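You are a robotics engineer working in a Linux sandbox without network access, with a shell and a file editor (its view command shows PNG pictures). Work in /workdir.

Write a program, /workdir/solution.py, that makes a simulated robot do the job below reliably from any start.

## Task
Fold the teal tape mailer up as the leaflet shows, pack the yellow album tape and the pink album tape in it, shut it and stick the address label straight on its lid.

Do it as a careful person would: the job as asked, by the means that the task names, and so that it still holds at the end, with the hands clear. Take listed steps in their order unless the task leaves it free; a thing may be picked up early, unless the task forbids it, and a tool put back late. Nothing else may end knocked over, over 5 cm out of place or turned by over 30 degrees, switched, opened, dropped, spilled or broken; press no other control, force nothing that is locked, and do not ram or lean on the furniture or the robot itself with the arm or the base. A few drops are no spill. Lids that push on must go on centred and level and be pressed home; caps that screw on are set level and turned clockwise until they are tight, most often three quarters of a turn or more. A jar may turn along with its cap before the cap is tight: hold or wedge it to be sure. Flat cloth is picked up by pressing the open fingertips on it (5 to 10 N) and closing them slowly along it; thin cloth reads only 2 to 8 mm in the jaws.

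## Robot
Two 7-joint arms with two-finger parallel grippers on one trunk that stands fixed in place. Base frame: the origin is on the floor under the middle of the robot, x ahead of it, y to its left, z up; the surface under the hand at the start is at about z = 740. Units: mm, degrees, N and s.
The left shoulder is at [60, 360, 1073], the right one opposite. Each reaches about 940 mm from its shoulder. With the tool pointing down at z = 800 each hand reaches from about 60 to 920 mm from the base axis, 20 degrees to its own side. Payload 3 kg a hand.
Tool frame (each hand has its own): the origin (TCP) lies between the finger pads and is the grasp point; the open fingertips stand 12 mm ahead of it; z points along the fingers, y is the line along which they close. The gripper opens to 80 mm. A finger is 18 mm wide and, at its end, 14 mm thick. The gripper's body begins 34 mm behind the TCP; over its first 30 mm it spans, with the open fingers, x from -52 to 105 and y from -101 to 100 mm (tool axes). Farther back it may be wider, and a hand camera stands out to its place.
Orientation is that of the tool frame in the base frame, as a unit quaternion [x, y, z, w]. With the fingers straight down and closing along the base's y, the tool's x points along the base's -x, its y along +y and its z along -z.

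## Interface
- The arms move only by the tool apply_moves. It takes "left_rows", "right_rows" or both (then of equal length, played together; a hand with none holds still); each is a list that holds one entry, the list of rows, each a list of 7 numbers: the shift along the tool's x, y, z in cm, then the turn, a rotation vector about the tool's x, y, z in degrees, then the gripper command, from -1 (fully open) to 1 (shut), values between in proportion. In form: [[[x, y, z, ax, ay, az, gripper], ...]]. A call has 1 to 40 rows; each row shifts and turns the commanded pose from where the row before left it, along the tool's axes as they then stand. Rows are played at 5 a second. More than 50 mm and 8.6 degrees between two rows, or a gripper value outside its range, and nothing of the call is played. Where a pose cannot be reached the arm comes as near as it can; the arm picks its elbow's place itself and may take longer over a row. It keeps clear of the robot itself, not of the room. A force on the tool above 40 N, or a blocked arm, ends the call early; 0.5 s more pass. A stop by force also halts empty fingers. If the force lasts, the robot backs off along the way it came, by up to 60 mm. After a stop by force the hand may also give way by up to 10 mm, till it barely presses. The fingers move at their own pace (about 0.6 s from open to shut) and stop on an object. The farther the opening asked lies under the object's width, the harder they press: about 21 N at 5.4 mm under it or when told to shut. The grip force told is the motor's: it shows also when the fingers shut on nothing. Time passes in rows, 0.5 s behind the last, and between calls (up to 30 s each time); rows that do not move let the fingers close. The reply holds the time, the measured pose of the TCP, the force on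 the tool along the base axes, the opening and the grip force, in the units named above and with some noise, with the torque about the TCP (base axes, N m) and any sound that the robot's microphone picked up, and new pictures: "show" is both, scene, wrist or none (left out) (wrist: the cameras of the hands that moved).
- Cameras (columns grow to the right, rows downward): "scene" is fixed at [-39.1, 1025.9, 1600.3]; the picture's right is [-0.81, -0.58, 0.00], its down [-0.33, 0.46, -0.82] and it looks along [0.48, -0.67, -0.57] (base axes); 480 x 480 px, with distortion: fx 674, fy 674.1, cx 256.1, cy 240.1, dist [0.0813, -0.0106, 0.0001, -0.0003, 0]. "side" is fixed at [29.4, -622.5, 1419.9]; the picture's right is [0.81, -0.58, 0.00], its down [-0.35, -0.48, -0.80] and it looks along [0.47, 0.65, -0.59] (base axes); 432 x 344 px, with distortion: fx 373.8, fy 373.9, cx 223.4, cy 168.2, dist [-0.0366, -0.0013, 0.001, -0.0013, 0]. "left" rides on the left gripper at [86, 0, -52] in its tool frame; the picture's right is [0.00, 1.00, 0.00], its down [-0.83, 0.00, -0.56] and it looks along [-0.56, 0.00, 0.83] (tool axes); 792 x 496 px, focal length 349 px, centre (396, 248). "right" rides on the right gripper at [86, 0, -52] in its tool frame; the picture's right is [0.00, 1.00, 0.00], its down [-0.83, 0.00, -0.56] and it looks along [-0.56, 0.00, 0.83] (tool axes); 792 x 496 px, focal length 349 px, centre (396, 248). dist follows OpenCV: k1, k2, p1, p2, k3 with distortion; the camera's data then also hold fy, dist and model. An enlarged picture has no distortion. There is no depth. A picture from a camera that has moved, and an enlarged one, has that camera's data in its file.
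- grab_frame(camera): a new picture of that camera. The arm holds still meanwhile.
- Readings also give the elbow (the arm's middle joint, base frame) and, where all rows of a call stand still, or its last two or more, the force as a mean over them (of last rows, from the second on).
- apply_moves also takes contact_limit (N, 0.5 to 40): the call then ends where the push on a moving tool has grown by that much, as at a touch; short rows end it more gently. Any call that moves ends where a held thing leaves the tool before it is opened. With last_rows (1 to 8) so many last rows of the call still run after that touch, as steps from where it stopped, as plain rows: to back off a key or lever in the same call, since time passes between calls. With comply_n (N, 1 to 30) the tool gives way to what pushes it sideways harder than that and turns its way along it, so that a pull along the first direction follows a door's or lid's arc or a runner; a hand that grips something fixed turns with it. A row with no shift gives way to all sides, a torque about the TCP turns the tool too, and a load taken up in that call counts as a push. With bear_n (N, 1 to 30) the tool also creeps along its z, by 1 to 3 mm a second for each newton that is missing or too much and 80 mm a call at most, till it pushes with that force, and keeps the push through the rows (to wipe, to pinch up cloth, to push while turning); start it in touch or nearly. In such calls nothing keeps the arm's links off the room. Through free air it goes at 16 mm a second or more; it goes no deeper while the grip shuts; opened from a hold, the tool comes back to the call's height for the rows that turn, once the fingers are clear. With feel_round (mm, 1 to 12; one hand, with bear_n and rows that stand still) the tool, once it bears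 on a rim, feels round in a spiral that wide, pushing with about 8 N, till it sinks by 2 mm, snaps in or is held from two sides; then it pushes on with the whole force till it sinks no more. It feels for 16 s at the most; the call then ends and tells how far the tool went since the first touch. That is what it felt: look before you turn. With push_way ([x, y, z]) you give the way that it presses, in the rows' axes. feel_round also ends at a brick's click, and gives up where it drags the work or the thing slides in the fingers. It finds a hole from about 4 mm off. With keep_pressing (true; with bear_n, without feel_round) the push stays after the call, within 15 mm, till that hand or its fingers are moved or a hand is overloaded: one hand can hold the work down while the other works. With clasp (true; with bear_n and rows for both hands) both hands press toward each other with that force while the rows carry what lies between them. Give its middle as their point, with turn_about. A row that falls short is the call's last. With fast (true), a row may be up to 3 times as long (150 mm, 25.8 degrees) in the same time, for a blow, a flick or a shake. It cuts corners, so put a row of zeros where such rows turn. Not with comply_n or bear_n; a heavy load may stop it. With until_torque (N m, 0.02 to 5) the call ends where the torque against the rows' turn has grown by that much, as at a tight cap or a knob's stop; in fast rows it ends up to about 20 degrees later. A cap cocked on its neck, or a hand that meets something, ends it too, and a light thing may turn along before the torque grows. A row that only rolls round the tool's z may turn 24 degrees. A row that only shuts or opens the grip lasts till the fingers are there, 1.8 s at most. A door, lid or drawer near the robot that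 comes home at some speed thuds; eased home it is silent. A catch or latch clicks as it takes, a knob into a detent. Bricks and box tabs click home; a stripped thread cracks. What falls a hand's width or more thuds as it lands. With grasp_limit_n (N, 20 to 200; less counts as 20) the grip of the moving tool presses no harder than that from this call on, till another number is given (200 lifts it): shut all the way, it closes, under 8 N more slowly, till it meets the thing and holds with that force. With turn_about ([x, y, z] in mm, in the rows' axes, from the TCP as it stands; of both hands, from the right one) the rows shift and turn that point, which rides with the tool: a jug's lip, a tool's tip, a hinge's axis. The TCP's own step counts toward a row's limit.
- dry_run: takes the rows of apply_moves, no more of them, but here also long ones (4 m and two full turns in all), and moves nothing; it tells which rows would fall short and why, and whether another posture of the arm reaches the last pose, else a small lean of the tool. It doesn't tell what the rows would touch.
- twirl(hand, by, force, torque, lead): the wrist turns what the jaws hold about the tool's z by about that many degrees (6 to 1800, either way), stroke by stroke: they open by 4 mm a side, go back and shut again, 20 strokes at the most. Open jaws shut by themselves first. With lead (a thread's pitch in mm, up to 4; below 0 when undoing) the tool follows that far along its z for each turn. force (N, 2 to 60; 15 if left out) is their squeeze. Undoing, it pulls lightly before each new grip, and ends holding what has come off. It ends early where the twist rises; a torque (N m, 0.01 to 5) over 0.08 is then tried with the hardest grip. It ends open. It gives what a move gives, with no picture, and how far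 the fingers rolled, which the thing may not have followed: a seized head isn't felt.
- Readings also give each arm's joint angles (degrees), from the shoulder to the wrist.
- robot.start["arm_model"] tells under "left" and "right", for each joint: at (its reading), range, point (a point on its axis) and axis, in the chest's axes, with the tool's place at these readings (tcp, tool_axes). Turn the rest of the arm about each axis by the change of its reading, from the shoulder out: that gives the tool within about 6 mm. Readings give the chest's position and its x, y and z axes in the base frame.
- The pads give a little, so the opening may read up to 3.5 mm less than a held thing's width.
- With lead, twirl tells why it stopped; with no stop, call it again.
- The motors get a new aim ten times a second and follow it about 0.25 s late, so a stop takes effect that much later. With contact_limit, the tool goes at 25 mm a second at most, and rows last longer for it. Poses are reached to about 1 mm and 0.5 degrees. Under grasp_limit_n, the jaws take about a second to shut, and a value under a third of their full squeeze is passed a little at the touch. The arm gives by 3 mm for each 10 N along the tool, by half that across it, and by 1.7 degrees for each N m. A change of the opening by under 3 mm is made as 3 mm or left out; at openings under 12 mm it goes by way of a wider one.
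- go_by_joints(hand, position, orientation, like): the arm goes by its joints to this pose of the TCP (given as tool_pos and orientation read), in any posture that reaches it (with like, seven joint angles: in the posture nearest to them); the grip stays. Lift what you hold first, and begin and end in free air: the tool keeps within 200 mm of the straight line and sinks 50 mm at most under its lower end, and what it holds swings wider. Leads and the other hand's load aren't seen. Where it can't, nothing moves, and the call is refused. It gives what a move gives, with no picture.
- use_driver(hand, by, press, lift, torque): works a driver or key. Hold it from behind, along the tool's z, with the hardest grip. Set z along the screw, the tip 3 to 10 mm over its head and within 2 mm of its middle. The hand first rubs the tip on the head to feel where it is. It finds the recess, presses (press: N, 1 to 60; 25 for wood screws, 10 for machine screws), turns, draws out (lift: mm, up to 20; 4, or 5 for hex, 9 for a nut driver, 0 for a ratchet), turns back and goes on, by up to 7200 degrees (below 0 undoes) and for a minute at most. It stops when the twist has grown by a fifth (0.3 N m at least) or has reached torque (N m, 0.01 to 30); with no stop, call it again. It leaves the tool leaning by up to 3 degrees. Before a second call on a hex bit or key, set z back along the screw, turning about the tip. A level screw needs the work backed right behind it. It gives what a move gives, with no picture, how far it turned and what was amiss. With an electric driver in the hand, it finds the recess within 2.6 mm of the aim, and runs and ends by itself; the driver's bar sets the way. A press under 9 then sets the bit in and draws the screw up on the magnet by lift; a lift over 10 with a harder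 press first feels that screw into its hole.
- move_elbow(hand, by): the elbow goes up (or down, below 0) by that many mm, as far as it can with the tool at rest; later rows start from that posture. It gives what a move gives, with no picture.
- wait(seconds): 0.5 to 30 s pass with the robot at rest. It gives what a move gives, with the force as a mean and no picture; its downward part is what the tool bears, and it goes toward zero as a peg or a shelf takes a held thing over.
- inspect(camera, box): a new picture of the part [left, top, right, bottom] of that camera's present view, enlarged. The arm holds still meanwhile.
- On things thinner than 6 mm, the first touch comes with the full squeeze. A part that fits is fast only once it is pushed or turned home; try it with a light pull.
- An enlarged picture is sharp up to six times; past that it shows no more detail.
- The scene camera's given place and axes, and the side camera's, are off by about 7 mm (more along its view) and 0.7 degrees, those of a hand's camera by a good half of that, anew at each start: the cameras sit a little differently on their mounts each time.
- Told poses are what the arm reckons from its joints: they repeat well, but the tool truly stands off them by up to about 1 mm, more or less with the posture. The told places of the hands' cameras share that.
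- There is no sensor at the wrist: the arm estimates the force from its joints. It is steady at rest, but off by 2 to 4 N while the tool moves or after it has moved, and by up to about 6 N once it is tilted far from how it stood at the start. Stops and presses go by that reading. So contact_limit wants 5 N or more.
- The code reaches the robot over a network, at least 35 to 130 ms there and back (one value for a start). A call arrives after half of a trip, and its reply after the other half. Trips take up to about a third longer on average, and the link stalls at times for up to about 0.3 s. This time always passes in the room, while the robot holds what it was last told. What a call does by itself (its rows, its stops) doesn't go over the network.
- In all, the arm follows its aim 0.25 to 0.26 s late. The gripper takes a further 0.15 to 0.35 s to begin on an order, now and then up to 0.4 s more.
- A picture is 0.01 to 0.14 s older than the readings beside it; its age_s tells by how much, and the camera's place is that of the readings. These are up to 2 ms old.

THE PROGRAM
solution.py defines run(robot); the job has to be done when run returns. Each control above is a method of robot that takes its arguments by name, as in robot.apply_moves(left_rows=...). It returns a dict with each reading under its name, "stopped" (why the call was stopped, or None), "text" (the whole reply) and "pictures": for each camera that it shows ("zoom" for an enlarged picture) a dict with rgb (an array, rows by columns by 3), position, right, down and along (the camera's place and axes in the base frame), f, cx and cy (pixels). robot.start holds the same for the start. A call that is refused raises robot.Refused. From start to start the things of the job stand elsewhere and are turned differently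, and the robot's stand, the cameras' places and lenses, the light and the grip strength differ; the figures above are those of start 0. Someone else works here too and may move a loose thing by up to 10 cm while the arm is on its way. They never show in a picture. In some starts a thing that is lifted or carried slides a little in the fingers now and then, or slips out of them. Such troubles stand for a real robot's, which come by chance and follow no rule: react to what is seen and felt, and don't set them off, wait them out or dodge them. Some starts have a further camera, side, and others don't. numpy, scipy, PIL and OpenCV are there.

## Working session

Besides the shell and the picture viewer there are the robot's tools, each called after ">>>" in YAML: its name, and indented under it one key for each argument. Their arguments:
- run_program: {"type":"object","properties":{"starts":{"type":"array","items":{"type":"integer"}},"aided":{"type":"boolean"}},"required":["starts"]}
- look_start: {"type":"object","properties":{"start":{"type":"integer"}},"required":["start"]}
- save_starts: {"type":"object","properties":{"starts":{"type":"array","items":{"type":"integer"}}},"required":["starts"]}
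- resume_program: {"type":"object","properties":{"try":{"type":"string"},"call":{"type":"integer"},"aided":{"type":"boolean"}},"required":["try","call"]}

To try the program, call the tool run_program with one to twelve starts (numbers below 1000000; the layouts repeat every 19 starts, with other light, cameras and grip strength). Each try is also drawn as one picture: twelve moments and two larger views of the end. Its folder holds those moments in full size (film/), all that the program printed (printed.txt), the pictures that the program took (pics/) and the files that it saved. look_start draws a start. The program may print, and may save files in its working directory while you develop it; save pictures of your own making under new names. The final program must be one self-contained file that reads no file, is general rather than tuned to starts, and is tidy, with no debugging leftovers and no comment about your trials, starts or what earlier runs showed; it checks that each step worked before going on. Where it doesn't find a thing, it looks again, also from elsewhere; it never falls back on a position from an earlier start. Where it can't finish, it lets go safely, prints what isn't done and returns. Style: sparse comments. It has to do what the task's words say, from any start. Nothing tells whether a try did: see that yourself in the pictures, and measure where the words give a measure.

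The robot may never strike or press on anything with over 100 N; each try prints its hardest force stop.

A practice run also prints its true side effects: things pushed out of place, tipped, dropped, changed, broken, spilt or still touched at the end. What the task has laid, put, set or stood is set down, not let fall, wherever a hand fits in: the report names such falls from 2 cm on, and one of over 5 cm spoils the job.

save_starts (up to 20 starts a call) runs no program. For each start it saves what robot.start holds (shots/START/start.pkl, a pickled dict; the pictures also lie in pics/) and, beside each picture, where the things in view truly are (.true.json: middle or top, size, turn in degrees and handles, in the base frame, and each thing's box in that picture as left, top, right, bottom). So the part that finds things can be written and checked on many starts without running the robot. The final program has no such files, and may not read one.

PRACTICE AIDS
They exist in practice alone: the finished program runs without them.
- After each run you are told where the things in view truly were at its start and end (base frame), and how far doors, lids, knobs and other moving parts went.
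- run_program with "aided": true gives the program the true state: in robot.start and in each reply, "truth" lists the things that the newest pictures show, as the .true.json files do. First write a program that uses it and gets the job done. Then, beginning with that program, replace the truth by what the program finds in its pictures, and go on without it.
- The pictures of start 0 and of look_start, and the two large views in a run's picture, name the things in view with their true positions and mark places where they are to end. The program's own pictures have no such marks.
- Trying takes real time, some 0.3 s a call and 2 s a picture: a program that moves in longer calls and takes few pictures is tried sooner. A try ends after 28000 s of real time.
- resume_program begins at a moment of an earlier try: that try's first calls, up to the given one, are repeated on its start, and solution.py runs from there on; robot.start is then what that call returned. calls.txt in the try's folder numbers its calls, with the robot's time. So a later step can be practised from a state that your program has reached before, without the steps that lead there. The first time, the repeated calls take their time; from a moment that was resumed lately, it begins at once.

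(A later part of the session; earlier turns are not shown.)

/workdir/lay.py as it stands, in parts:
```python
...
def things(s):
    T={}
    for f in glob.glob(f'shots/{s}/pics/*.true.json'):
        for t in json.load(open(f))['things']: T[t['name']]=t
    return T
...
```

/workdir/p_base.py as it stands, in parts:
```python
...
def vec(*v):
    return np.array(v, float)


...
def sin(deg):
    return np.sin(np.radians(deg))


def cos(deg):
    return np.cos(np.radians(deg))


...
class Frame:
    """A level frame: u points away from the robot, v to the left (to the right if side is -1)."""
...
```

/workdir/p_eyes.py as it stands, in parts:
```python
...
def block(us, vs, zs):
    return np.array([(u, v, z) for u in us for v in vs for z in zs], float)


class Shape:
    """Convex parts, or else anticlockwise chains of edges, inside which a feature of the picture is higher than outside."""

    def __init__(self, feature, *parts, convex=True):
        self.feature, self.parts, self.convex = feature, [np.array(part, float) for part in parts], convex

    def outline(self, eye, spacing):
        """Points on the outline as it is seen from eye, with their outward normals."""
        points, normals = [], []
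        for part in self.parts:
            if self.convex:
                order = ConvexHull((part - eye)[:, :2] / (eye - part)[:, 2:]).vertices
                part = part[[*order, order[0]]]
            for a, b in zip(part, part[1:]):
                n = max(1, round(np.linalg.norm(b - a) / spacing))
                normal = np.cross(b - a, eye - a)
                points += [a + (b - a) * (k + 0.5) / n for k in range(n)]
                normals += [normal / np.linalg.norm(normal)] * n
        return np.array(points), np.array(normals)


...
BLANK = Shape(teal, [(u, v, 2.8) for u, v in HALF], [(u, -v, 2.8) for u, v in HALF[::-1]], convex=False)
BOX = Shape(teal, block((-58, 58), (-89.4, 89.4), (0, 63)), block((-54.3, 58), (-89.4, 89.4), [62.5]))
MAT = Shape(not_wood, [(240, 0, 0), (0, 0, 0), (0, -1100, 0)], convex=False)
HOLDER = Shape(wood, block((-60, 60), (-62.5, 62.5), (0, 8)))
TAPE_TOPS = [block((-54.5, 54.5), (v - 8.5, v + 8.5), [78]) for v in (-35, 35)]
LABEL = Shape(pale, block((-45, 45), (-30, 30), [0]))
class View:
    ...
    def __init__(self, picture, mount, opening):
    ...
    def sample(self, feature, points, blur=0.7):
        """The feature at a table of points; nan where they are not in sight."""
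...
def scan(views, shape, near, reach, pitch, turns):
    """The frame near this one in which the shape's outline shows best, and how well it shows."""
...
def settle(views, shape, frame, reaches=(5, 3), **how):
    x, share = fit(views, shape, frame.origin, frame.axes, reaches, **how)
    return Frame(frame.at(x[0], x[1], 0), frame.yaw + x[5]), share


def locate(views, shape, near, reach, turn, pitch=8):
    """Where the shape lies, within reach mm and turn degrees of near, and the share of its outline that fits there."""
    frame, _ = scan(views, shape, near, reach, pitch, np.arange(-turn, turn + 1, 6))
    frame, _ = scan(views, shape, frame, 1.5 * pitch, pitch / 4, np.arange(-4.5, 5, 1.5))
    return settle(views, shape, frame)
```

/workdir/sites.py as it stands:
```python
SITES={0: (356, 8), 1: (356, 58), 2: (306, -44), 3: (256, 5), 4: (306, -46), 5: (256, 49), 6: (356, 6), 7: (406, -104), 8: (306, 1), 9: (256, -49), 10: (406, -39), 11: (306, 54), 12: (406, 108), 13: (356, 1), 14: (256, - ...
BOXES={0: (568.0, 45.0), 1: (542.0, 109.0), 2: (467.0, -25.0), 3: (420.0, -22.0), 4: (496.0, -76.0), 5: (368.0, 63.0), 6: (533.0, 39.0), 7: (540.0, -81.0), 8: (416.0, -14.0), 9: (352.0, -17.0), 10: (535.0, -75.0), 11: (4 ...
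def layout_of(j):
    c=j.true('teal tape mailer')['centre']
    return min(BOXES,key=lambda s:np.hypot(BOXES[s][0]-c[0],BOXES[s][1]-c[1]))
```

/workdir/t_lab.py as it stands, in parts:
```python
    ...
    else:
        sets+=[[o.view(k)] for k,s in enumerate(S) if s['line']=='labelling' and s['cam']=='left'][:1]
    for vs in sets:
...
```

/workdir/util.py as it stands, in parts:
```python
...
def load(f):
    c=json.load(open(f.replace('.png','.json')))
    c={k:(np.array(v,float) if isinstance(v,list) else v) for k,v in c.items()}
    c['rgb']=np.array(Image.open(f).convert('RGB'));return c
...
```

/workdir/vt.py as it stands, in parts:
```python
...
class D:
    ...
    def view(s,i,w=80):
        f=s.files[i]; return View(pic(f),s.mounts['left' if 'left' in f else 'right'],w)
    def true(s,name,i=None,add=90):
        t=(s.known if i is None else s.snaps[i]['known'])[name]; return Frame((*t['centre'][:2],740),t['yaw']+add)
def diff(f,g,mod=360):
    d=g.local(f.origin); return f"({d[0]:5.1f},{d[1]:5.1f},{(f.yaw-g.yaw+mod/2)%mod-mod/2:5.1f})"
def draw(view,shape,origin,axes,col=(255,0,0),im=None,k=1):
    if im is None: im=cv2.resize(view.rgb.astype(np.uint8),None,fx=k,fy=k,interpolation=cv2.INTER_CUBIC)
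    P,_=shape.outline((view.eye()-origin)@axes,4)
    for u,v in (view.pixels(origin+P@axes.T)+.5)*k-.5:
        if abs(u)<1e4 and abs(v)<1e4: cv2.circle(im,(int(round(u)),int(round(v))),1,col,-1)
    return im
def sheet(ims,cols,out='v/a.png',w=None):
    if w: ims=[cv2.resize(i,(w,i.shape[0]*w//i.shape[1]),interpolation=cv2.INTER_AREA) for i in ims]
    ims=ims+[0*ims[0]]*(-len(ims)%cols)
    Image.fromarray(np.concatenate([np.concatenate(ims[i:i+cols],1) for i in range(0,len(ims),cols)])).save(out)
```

View /workdir/v/a.png

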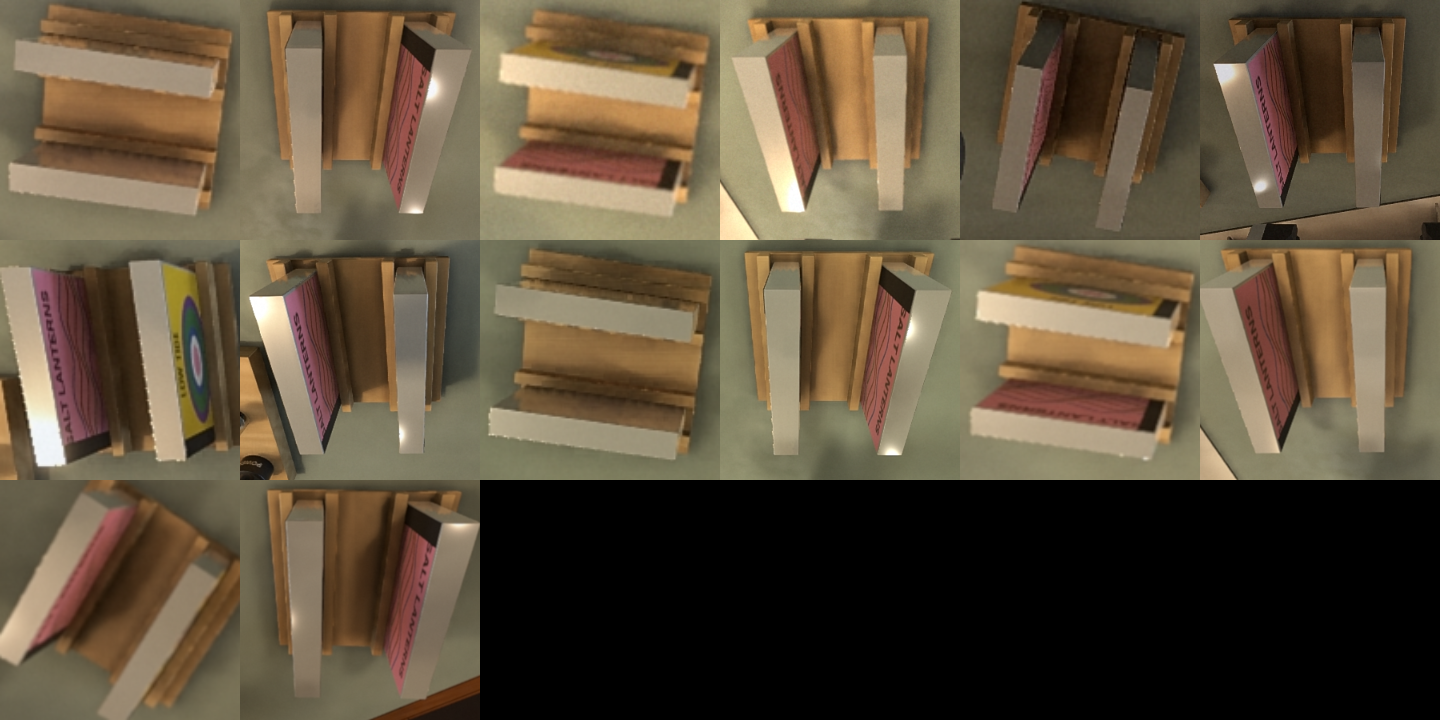

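```bash
cd /workdir && ls runs | tail -5 && tail -12 runs/081_start41/trace.txt | cut -c1-260; echo; tail -14 runs/081_start62/trace.txt | cut -c1-220; python3 - <<'E'
import pickle
L=pickle.load(open('runs/081_start41/log.pkl','rb'))
for k,kw,o in L[-3:]: print(k,o['left_tool_pos'],o['left_joint angles'],o['text'][:0], [t for t in o['text'].split('\n') if 'reach' in t])
E
```

```text
080_start7
081_start33
081_start35
081_start41
081_start62
c48 #142 t363 L(-25,27,114.5) F(-4,-1,3) w80.1 box(1,1,1) y0 t0 lid=49 llw=98 lwt=85 riw=98 rlw=98 rwt=81 tuck=101 ~P(11,0,28)y-90t180 ~Y(6,1,11)y-92t180
c68 #143 t364 L(-35,27,83.7) F(-3,1,0) w80.1 box(1,1,1) y0 t0 lid=68 llw=98 lwt=85 riw=98 rlw=98 rwt=81 tuck=107 ~P(11,0,28)y-90t180 ~Y(6,1,11)y-92t180
shut #144 t367 L(-53,27,62.6) F(-4,4,14) w79.6 box(1,1,1) y0 t0 lid=92 lwt=85 riw=98 rlw=98 rwt=81 tuck=88 ~P(11,0,28)y-90t180 ~Y(6,1,11)y-92t180
closed #149 t380 box(1,1,1) y0 t0 liw=94 llw=98 lwt=85 riw=98 rlw=98 rwt=81 ~P(11,0,28)y-90t180 ~Y(7,1,11)y-92t180
[ck closed #149]
swung #155 t384 L(-56,388,155.4) F(0,0,-2) w79.9 box(1,1,1) y0 t0 lwt=85 riw=98 rlw=98 rwt=81 ~P(11,0,28)y-90t180 ~Y(7,1,11)y-92t180
skewl15 #155 t384 L(-56,388,155.4) F(0,0,-2) w79.9 box(1,1,1) y0 t0 lwt=85 riw=98 rlw=98 rwt=81 ~P(11,0,28)y-90t180 ~Y(7,1,11)y-92t180
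lab #157 t386 L(-48,382,72.1) F(0,-0,-0) w79.9 box(1,1,1) y0 t0 liw=94 llw=98 lwt=85 rwt=81 ~P(11,0,28)y-90t180 ~Y(7,1,11)y-92t180
labup #159 t389 L(-62,392,89.1) F(2,-0,-1) w12.5 box(1,1,1) y0 t0 liw=94 lwt=85 rwt=81 ~P(11,0,28)y-90t180 ~Y(7,1,11)y-92t180
labpinch #160 t391 L(-64,394,87.6) F(2,-0,-0) w0.4 box(1,1,1) y0 t0 liw=94 lwt=85 rwt=81 ~P(11,0,28)y-90t180 ~Y(7,1,11)y-92t180
  ! 161 left hand short row 12 (row 12: joint 5, 6 at its end (1 is at the shoulder); short by 13.0 mm and 0.0 degrees)
fail #161 t394 L(-51,384,181.1) F(0,1,-3) w0.4 R(-26,-235,325.3) F(1,1,0) w79.6 box(1,1,1) y0 t0 lwt=85 riw=98 rlw=98 rwt=81 ~P(11,0,28)y-90t180 ~Y(7,1,11)y-92t180

closed #154 t410 box(0,3,1) y0 t0 lid=92 lwt=88 riw=99 rlw=99 rwt=80 ~P(3,5,28)y91t0 ~Y(12,4,11)y90t0
[ck closed #154]
skewr5 #161 t417 R(-76,325,154.5) F(0,1,-1) w79.5 box(0,3,1) y0 t0 lid=92 llw=99 lwt=88 tuck=88 ~P(3,5,28)y91t0 ~Y(12,4,11)y90t0
lab #163 t419 R(-68,328,72.3) F(0,-1,0) w79.5 box(0,3,1) y0 t0 lid=92 llw=99 lwt=88 tuck=88 ~P(3,5,28)y91t0 ~Y(12,4,11)y90t0
labup #165 t423 R(-83,322,89.3) F(1,-0,-1) w12.0 box(0,3,1) y0 t0 lid=92 llw=99 lwt=88 tuck=88 ~P(3,5,28)y91t0 ~Y(12,4,11)y90t0
labpinch #166 t424 R(-88,322,87.1) F(0,1,1) w0.3 box(0,3,1) y0 t0 lid=92 llw=99 lwt=88 tuck=88 ~P(3,5,28)y91t0 ~Y(12,4,11)y90t0
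peeled #167 t428 R(-72,326,215.5) F(1,0,-0) w0.3 box(0,3,1) y0 t0 lid=92 llw=99 lwt=88 tuck=88 ~P(3,5,28)y91t0 ~Y(12,4,11)y90t0
[ck label #168]
laid #177 t439 R(-28,-19,72.6) F(1,-0,-0) w0.3 box(1,3,1) y0 t0 lid=92 llw=99 riw=99 rlw=99 rwt=80 tuck=88 ~A(1,-14,74)y-86t5 ~P(3,6,28)y91t0 ~Y(12,4,11)y90t0
[ck laid #179]
labhold #180 t447 L(30,-19,69.5) F(-3,1,21) w0.0 box(1,3,2) y0 t0 lid=92 llw=99 riw=99 rlw=99 rwt=80 tuck=88 ~A(1,-14,74)y-86t3 ~P(3,5,29)y91t0 ~Y(12,4,12)y90t0
away #181 t450 R(-59,-19,89.4) F(3,0,-0) w20.4 box(0,2,1) y0 t0 lid=91 llw=99 riw=99 rlw=99 rwt=80 tuck=88 ~A(-3,-14,62)y-85t2 ~P(3,5,28)y91t0 ~Y(12,4,11)y90t0
stuck #186 t471 R(-31,-19,72.8) F(-0,-2,-1) w0.0 box(1,3,1) y0 t0 lid=92 llw=99 riw=99 rlw=99 rwt=80 tuck=88 ~A(-3,-14,62)y-85t2 ~P(4,5,28)y91t0 ~Y(13,4,11)y90t0
end #191 t478 box(1,3,1) y0 t0 lid=92 lwt=88 riw=99 rlw=99 rwt=80 ~A(-3,-14,62)y-85t2 ~P(4,5,28)y91t0 ~Y(13,4,11)y90t0
apply_moves [356.5, 402.5, 839.1] [-81.3, 28.5, 40.5, 147.3, -144.5, -24.0, -26.0]  []
apply_moves [354.0, 405.2, 837.6] [-81.6, 28.7, 40.1, 147.3, -144.9, -24.1, -26.5]  []
apply_moves [366.9, 394.4, 931.1] [-109.4, 24.8, 80.7, 145.1, -163.8, -32.6, 7.9]  ['left hand out of reach, approached as far as the arm can: row 12 (row 12: joint 5, 6 at its end (1 is at the shoulder); short by 13.0 mm and 0.0 degrees)']
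```

```bash
cd /workdir && cp p_job.py old/p_job_081.py && cp p_eyes.py old/p_eyes_081.py && python3 - <<'E'
from lay import things
from sites import SITES
for s in range(19):
    T=things(s); e,l=SITES[s]; a=T['address label']; y=T['yellow album tape']; p=T['pink album tape']; m=T['teal tape mailer']
    print(s,'label',round(a['centre'][0]-e),round(a['centre'][1]-l),round(a['yaw']+90),'rack',round((y['centre'][0]+p['centre'][0])/2-e),round((y['centre'][1]+p['centre'][1])/2-l),round(y['yaw']),'blank',round(m['yaw']+90))
E
cat > t_chk.py <<'E'
from vt import *
TOP=block((-54.5,54.5),(-8.5,8.5),[78])
rng=np.random.default_rng(0)
def rosy(r,g,b): return (r+b-2*g)/(r+g+b+30)
for d in sorted(glob.glob('data/08*')):
    o=D(d); S=o.snaps; out=[]
    if o.start==14: continue
    y,p=(o.true(c+' album tape',add=0) for c in('yellow','pink')); T=Frame((y.origin+p.origin)/2,y.yaw)
    P=[k for k,s in enumerate(S) if s['line']=='pack']
    for k,slots in((P[0],(-35,35)),(P[5],(35,)),(P[5],(-35,))):
        tops=Shape(colour,*[TOP+v*Y for v in slots]); v=o.view(k,45)
        g,sh=settle([v],tops,Frame(T.origin+[1.5,-1.5,0],T.yaw+1),(9,5,3))
        w=[settle([v],tops,Frame(T.origin+[*(rng.uniform(10,100)*np.array([cos(a),sin(a)])),0],T.yaw+rng.uniform(-8,8)),(9,5,3))[1] for a in rng.uniform(0,360,15)]
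        out.append(f'{diff(g,T)}{sh:.2f}/{max(w):.2f}')
    v=o.view(P[0],45); out.append('rosy %.2f'%np.nanmean(v.sample(rosy,(T.origin+block(range(-40,41,8),[26.5],range(35,71,7))@T.axes.T)[None])))
    for k in(P[4],P[9]):
        B=o.true('teal tape mailer',k); v=o.view(k)
        g,sh=locate([v],BOX,Frame(B.origin+[40,-30,0],0),110,24); out.append(f'box{diff(g,B)}{sh:.2f}')
    print(o.start,*out)
E
python3 t_chk.py
```

```text
0 label 114 374 5 rack 136 -382 -136 blank -1
1 label 206 341 14 rack 176 -374 -42 blank -12
2 label 156 374 30 rack 184 -369 100 blank -10
3 label 118 382 -35 rack 176 -326 -99 blank -1
4 label 109 325 3 rack 153 -334 172 blank 5
5 label 99 299 16 rack 158 -346 147 blank -1
6 label 126 339 -3 rack 224 -314 160 blank -29
7 label 92 384 -14 rack 178 -318 167 blank 1
8 label 88 392 -3 rack 167 -370 144 blank 16
9 label 139 322 0 rack 204 -325 2 blank -11
10 label 140 392 -32 rack 192 -343 94 blank 17
11 label 183 379 -22 rack 213 -348 139 blank 0
12 label 139 346 8 rack 198 -344 -109 blank -10
13 label 104 347 -5 rack 212 -384 18 blank -1
14 label 149 339 -12 rack 94 -397 -178 blank -26
15 label 68 381 21 rack 186 -370 135 blank -7
16 label 87 357 -3 rack 142 -314 82 blank 8
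17 label 122 345 -6 rack 162 -344 -153 blank 8
18 label 106 334 -22 rack 204 -348 69 blank 2
16 ( -0.5, -0.5, -0.5)0.97/0.69 ( -0.4, -0.3, -0.3)1.00/0.78 (  2.1, -0.8, -0.4)0.36/0.70 rosy 0.16 box( 52.3, -2.0, -1.0)0.37 box( 27.6, -1.5, -0.4)0.26
3 ( -0.7,  0.7,  0.5)1.00/0.64 ( -0.4,  1.0,  0.4)1.00/0.82 (-107.3, -4.6, -3.3)0.50/0.79 rosy 0.13 box( 54.5, -0.1, -1.2)0.34 box( 23.0,  0.1, -0.0)0.32
7 (  0.8,  1.5, -0.1)0.87/0.67 (  0.5,  1.6, -0.3)1.00/0.66 ( -4.8,  2.1,  6.2)0.50/0.70 rosy 0.17 box( 84.2, -0.6,  1.6)0.38 box(105.4,  5.6, 22.1)0.50
33 ( -1.7,  0.9,  0.4)0.98/0.71 ( -1.5,  0.5,  0.3)1.00/0.66 (  0.2, -0.4,  0.4)0.36/0.49 rosy 0.16 box( 51.2,  0.1,  0.7)0.37 box( 28.3, -0.8, -0.6)0.25
35 (  0.3, -1.4, -0.4)0.95/0.84 (  0.2, -1.2, -0.4)1.00/0.78 (-26.4, -3.9, -1.2)0.21/0.52 rosy 0.14 box( 53.1,  0.7,  0.9)0.36 box( 28.0, -0.2,  0.0)0.26
41 (  1.3,  1.4,  0.4)1.00/0.63 (  1.6,  1.1,  0.5)1.00/0.60 (-21.4,  3.9, -2.0)0.52/0.90 rosy 0.14 box( 53.0, -0.6,  1.0)0.36 box( 19.9, -0.1,  7.3)0.18
62 (  0.2,  0.2, -0.6)0.76/0.77 (  0.6,  0.2, -0.6)1.00/0.36 ( -6.1,-24.8, 11.7)0.22/0.60 rosy 0.18 box( 55.8, -0.6, -0.1)0.37 box(  0.4, -0.1,  0.1)0.40
```

```bash
cd /workdir && python3 - <<'E'
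from vt import *
ims=[]
for d in ('data/081_start35','data/081_start62'):
    o=D(d); S=o.snaps
    P=[k for k,s in enumerate(S) if s['line']=='pack']
    for k in (P[3],P[4]):
        B=o.true('teal tape mailer',k); v=o.view(k); ims.append(draw(v,BOX,B.origin,B.axes))
sheet(ims,2,w=600)
E
```

```text
(no output)
```

View /workdir/v/a.png

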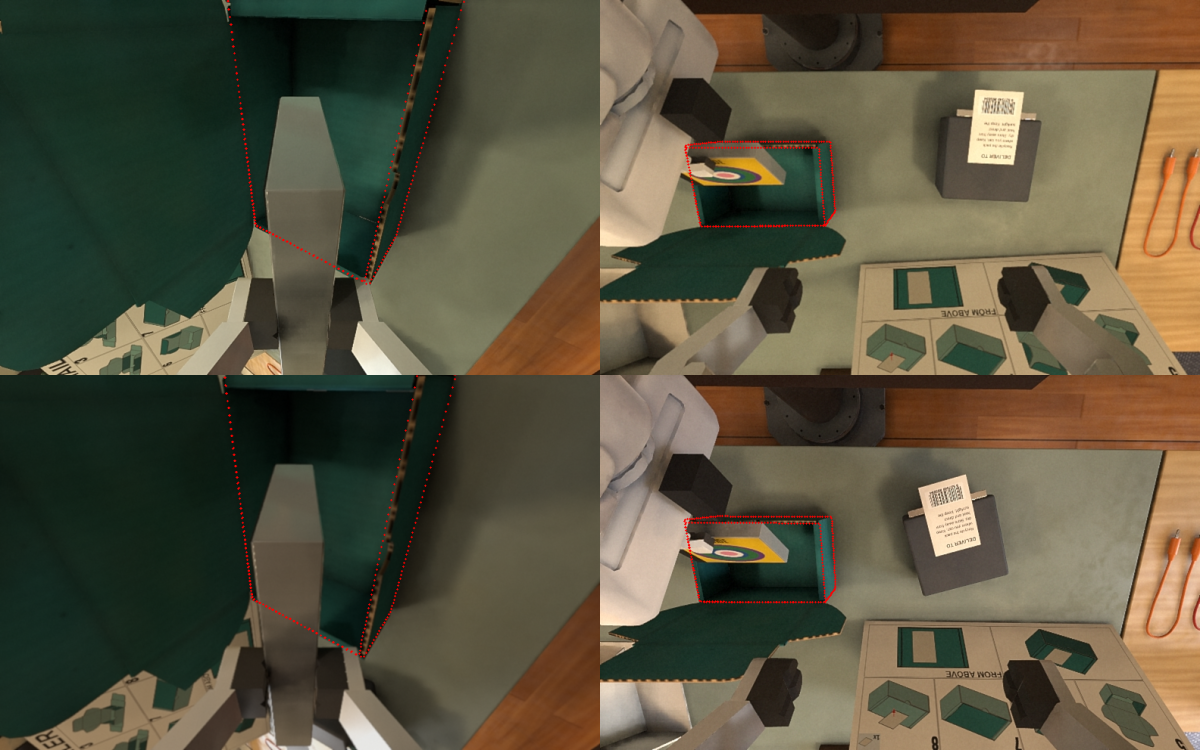

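```bash
cd /workdir && python3 - <<'E'
s=open('p_eyes.py').read()
s=s.replace('''    def __init__(self, feature, *parts, convex=True):
        self.feature, self.parts, self.convex = feature, [np.array(part, float) for part in parts], convex
''','''    def __init__(self, feature, *parts, convex=True, upto=np.inf):
        self.feature, self.parts, self.convex, self.upto = feature, [np.array(part, float) for part in parts], convex, upto
''')
s=s.replace('''"""Points on the outline as it is seen from eye, with their outward normals."""''','''"""Points on the outline as it is seen from eye, no farther back than upto, with their outward normals."""''')
s=s.replace('''        return np.array(points), np.array(normals)
''','''        shown = np.array(points)[:, 0] < self.upto
        return np.array(points)[shown], np.array(normals)[shown]
''')
s=s.replace("BOX = Shape(teal, block((-58, 58), (-89.4, 89.4), (0, 63)), block((-54.3, 58), (-89.4, 89.4), [62.5]))\n","BOX = Shape(teal, block((-58, 58), (-89.4, 89.4), (0, 63)), block((-54.3, 58), (-89.4, 89.4), [62.5]))\nTRAY = Shape(teal, block((-58, 58), (-89.4, 89.4), (0, 63)), upto=45)\nONE = Shape(teal, block((-58, 58), (-89.4, 89.4), (0, 63)))\n")
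open('p_eyes.py','w').write(s)
E
cat > t_box.py <<'E'
from vt import *
rng=np.random.default_rng(0)
for d in sorted(glob.glob('data/08*')):
    o=D(d); S=o.snaps
    if o.start==14: continue
    for shape in (BOX,TRAY,ONE):
      out=[]
      for k in [k for k,s in enumerate(S) if s['line'] in('packing','labelling') and s['cam']=='left']:
        if abs(S[k+1]['pose'][0][2]-1076)>3: continue
        V=[o.view(k),o.view(k+1)]; T=o.true('teal tape mailer',k)
        g,sh=locate(V,shape,Frame(T.origin+[*rng.uniform(-90,90,2),0],0),110,24); out.append(f'{diff(g,T)}{sh:.2f}')
      if shape is TRAY:
        P=[k for k,s in enumerate(S) if s['line']=='pack']
        for k in(P[4],P[9]):
          B=o.true('teal tape mailer',k); v=o.view(k)
          g,sh=locate([v],TRAY,Frame(B.origin+[40,-30,0],0),110,24); out.append(f'|{diff(g,B)}{sh:.2f}')
      print(o.start,*[x.replace(' ','') for x in out])
E
python3 t_box.py
```

```text
16 (-0.4,-0.6,-0.4)0.61 (-0.1,-0.3,-0.5)0.61
16 (9.3,-0.7,-0.5)0.86 (9.9,-0.4,-0.5)0.86 |(70.4,-1.7,-0.1)0.48 |(9.7,-1.4,-0.3)0.55
16 (-0.8,-0.6,-0.5)0.69 (-0.6,-0.3,-0.6)0.70
3 (1.8,0.6,0.6)0.61 (1.9,0.6,0.4)0.61
3 (10.6,0.6,0.4)0.73 (1.6,0.6,0.4)0.92 |(73.3,-0.3,-1.2)0.49 |(37.2,0.1,-0.0)0.62
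3 (1.1,0.6,0.3)0.71 (1.5,0.6,0.4)0.72
7 (0.0,-0.9,-0.0)0.76 (-0.1,-1.0,-0.0)0.75 (-0.2,-1.3,0.5)0.86 (-1.0,-0.8,0.1)0.88
7 (0.6,-0.8,-0.0)0.96 (0.3,-0.9,-0.0)0.97 (1.1,-1.2,0.2)0.96 (0.3,-0.8,-0.0)0.95 |(84.9,-1.5,0.5)0.51 |(148.1,-120.5,21.7)0.89
7 (0.5,-0.9,-0.1)0.86 (0.3,-1.0,-0.1)0.86 (0.9,-1.3,0.2)0.84 (0.1,-0.9,0.0)0.87
33 (1.3,0.3,0.3)0.63 (0.3,0.1,-0.4)0.63 (-0.5,0.3,0.4)0.88 (-0.6,0.4,0.4)0.87
33 (10.5,0.4,0.2)0.87 (10.1,-0.1,-0.3)0.86 (9.0,0.4,0.2)0.89 (8.5,0.5,0.2)0.89 |(68.1,0.4,0.9)0.51 |(19.2,2.6,8.6)0.34
33 (1.0,0.4,0.3)0.72 (-0.1,0.1,-0.2)0.72 (-0.5,0.3,0.4)0.93 (-0.5,0.4,0.4)0.91
35 (0.4,0.2,0.3)0.62 (0.7,0.5,0.3)0.62 (0.1,-0.1,0.4)0.85 (-0.1,0.2,0.4)0.82
35 (9.9,0.3,0.4)0.87 (11.6,0.6,0.6)0.83 (10.2,-0.0,0.3)0.86 (9.5,0.1,0.4)0.88 |(71.2,0.5,0.8)0.47 |(17.9,4.3,10.4)0.28
35 (0.1,0.2,0.2)0.71 (0.2,0.4,0.3)0.70 (0.0,-0.0,0.4)0.87 (-0.2,0.1,0.5)0.83
41 (1.9,0.2,-0.0)0.61 (2.0,0.5,-0.4)0.61 (-0.5,0.4,-0.0)0.86
41 (12.1,0.3,0.2)0.85 (13.1,0.4,-0.4)0.84 (10.4,0.2,-0.1)0.87 |(71.2,-0.5,1.0)0.47 |(20.7,1.6,9.2)0.34
41 (1.6,0.2,0.0)0.70 (1.7,0.5,-0.4)0.69 (-0.5,0.3,-0.2)0.90
62 (1.0,0.2,0.4)0.61 (0.9,0.8,-0.1)0.59 (0.4,-0.1,0.0)0.84 (-0.5,-0.4,0.3)0.84
62 (11.3,0.4,0.3)0.85 (11.9,0.8,-0.1)0.85 (10.8,-0.2,0.2)0.86 (9.6,-0.4,0.2)0.87 |(75.7,-0.5,0.2)0.46 |(20.2,4.4,9.9)0.31
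62 (0.7,0.2,0.5)0.68 (0.6,0.7,0.0)0.69 (0.4,-0.1,0.0)0.88 (-0.5,-0.5,0.3)0.86
```

```bash
cd /workdir && cp old/p_eyes_081.py p_eyes.py && cat > t_chk.py <<'E'
from vt import *
TOP=block((-54.5,54.5),(-8.5,8.5),[78])
rng=np.random.default_rng(0)
def off(T,lo=12): 
    a=rng.uniform(0,360); return Frame(T.origin+rng.uniform(lo,100)*vec(cos(a),sin(a),0),T.yaw+rng.uniform(-8,8))
def shown(V,shape,f,r): return scan(V,shape,f,r,2,[0])[1]
for d in sorted(glob.glob('data/08*')):
    o=D(d); S=o.snaps; out=[]
    if o.start==14: continue
    y,p=(o.true(c+' album tape',add=0) for c in('yellow','pink')); T=Frame((y.origin+p.origin)/2,y.yaw)
    P=[k for k,s in enumerate(S) if s['line']=='pack']
    for k,slots in((P[0],(-35,35)),(P[5],(35,))):
        v=o.view(k,45)
        w=[shown([v],HOLDER,off(T),4) for _ in range(40)]
        out.append(f'H{shown([v],HOLDER,T,4):.2f}/{max(w):.2f}')
    for k in(P[4],P[9]):
        B=o.true('teal tape mailer',k); V=[o.view(k-1,17),o.view(k)]
        w=[shown(V,BOX,off(B),4) for _ in range(40)]
        out.append(f'B{shown(V,BOX,B,4):.2f}/{np.sort(w)[-3:].round(2)}')
        g,sh=locate(V,BOX,off(B),110,24); out.append(f'{diff(g,B)}{sh:.2f}'.replace(' ',''))
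    print(o.start,*out)
E
python3 t_chk.py
```

```text
16 H0.37/0.13 H0.54/0.26 B0.18/[0.05 0.05 0.06] (-0.8,-1.2,-0.6)0.43 B0.16/[0.05 0.05 0.07] (-0.2,-1.5,-0.5)0.40
3 H0.37/0.14 H0.40/0.29 B0.20/[0.05 0.06 0.06] (1.8,-0.3,0.4)0.48 B0.21/[0.07 0.07 0.08] (2.2,-0.3,0.6)0.43
7 H0.41/0.19 H0.59/0.28 B0.23/[0.08 0.09 0.11] (-0.8,-1.4,-0.1)0.56 B0.21/[0.07 0.07 0.09] (-0.7,-1.2,-0.1)0.52
33 H0.36/0.18 H0.53/0.18 B0.18/[0.06 0.07 0.09] (1.6,-0.1,0.1)0.42 B0.19/[0.05 0.06 0.08] (2.1,-0.6,-0.5)0.39
35 H0.40/0.27 H0.54/0.24 B0.18/[0.04 0.05 0.08] (0.1,0.0,0.1)0.42 B0.16/[0.04 0.04 0.05] (1.2,-0.4,0.3)0.39
41 H0.52/0.16 H0.44/0.33 B0.18/[0.05 0.06 0.06] (2.2,-1.1,-0.0)0.40 B0.16/[0.04 0.05 0.07] (3.0,-0.2,1.1)0.43
62 H0.37/0.19 H0.51/0.25 B0.19/[0.05 0.05 0.06] (0.1,-0.8,0.2)0.44 B0.18/[0.06 0.06 0.06] (0.6,-0.1,-0.1)0.40
```

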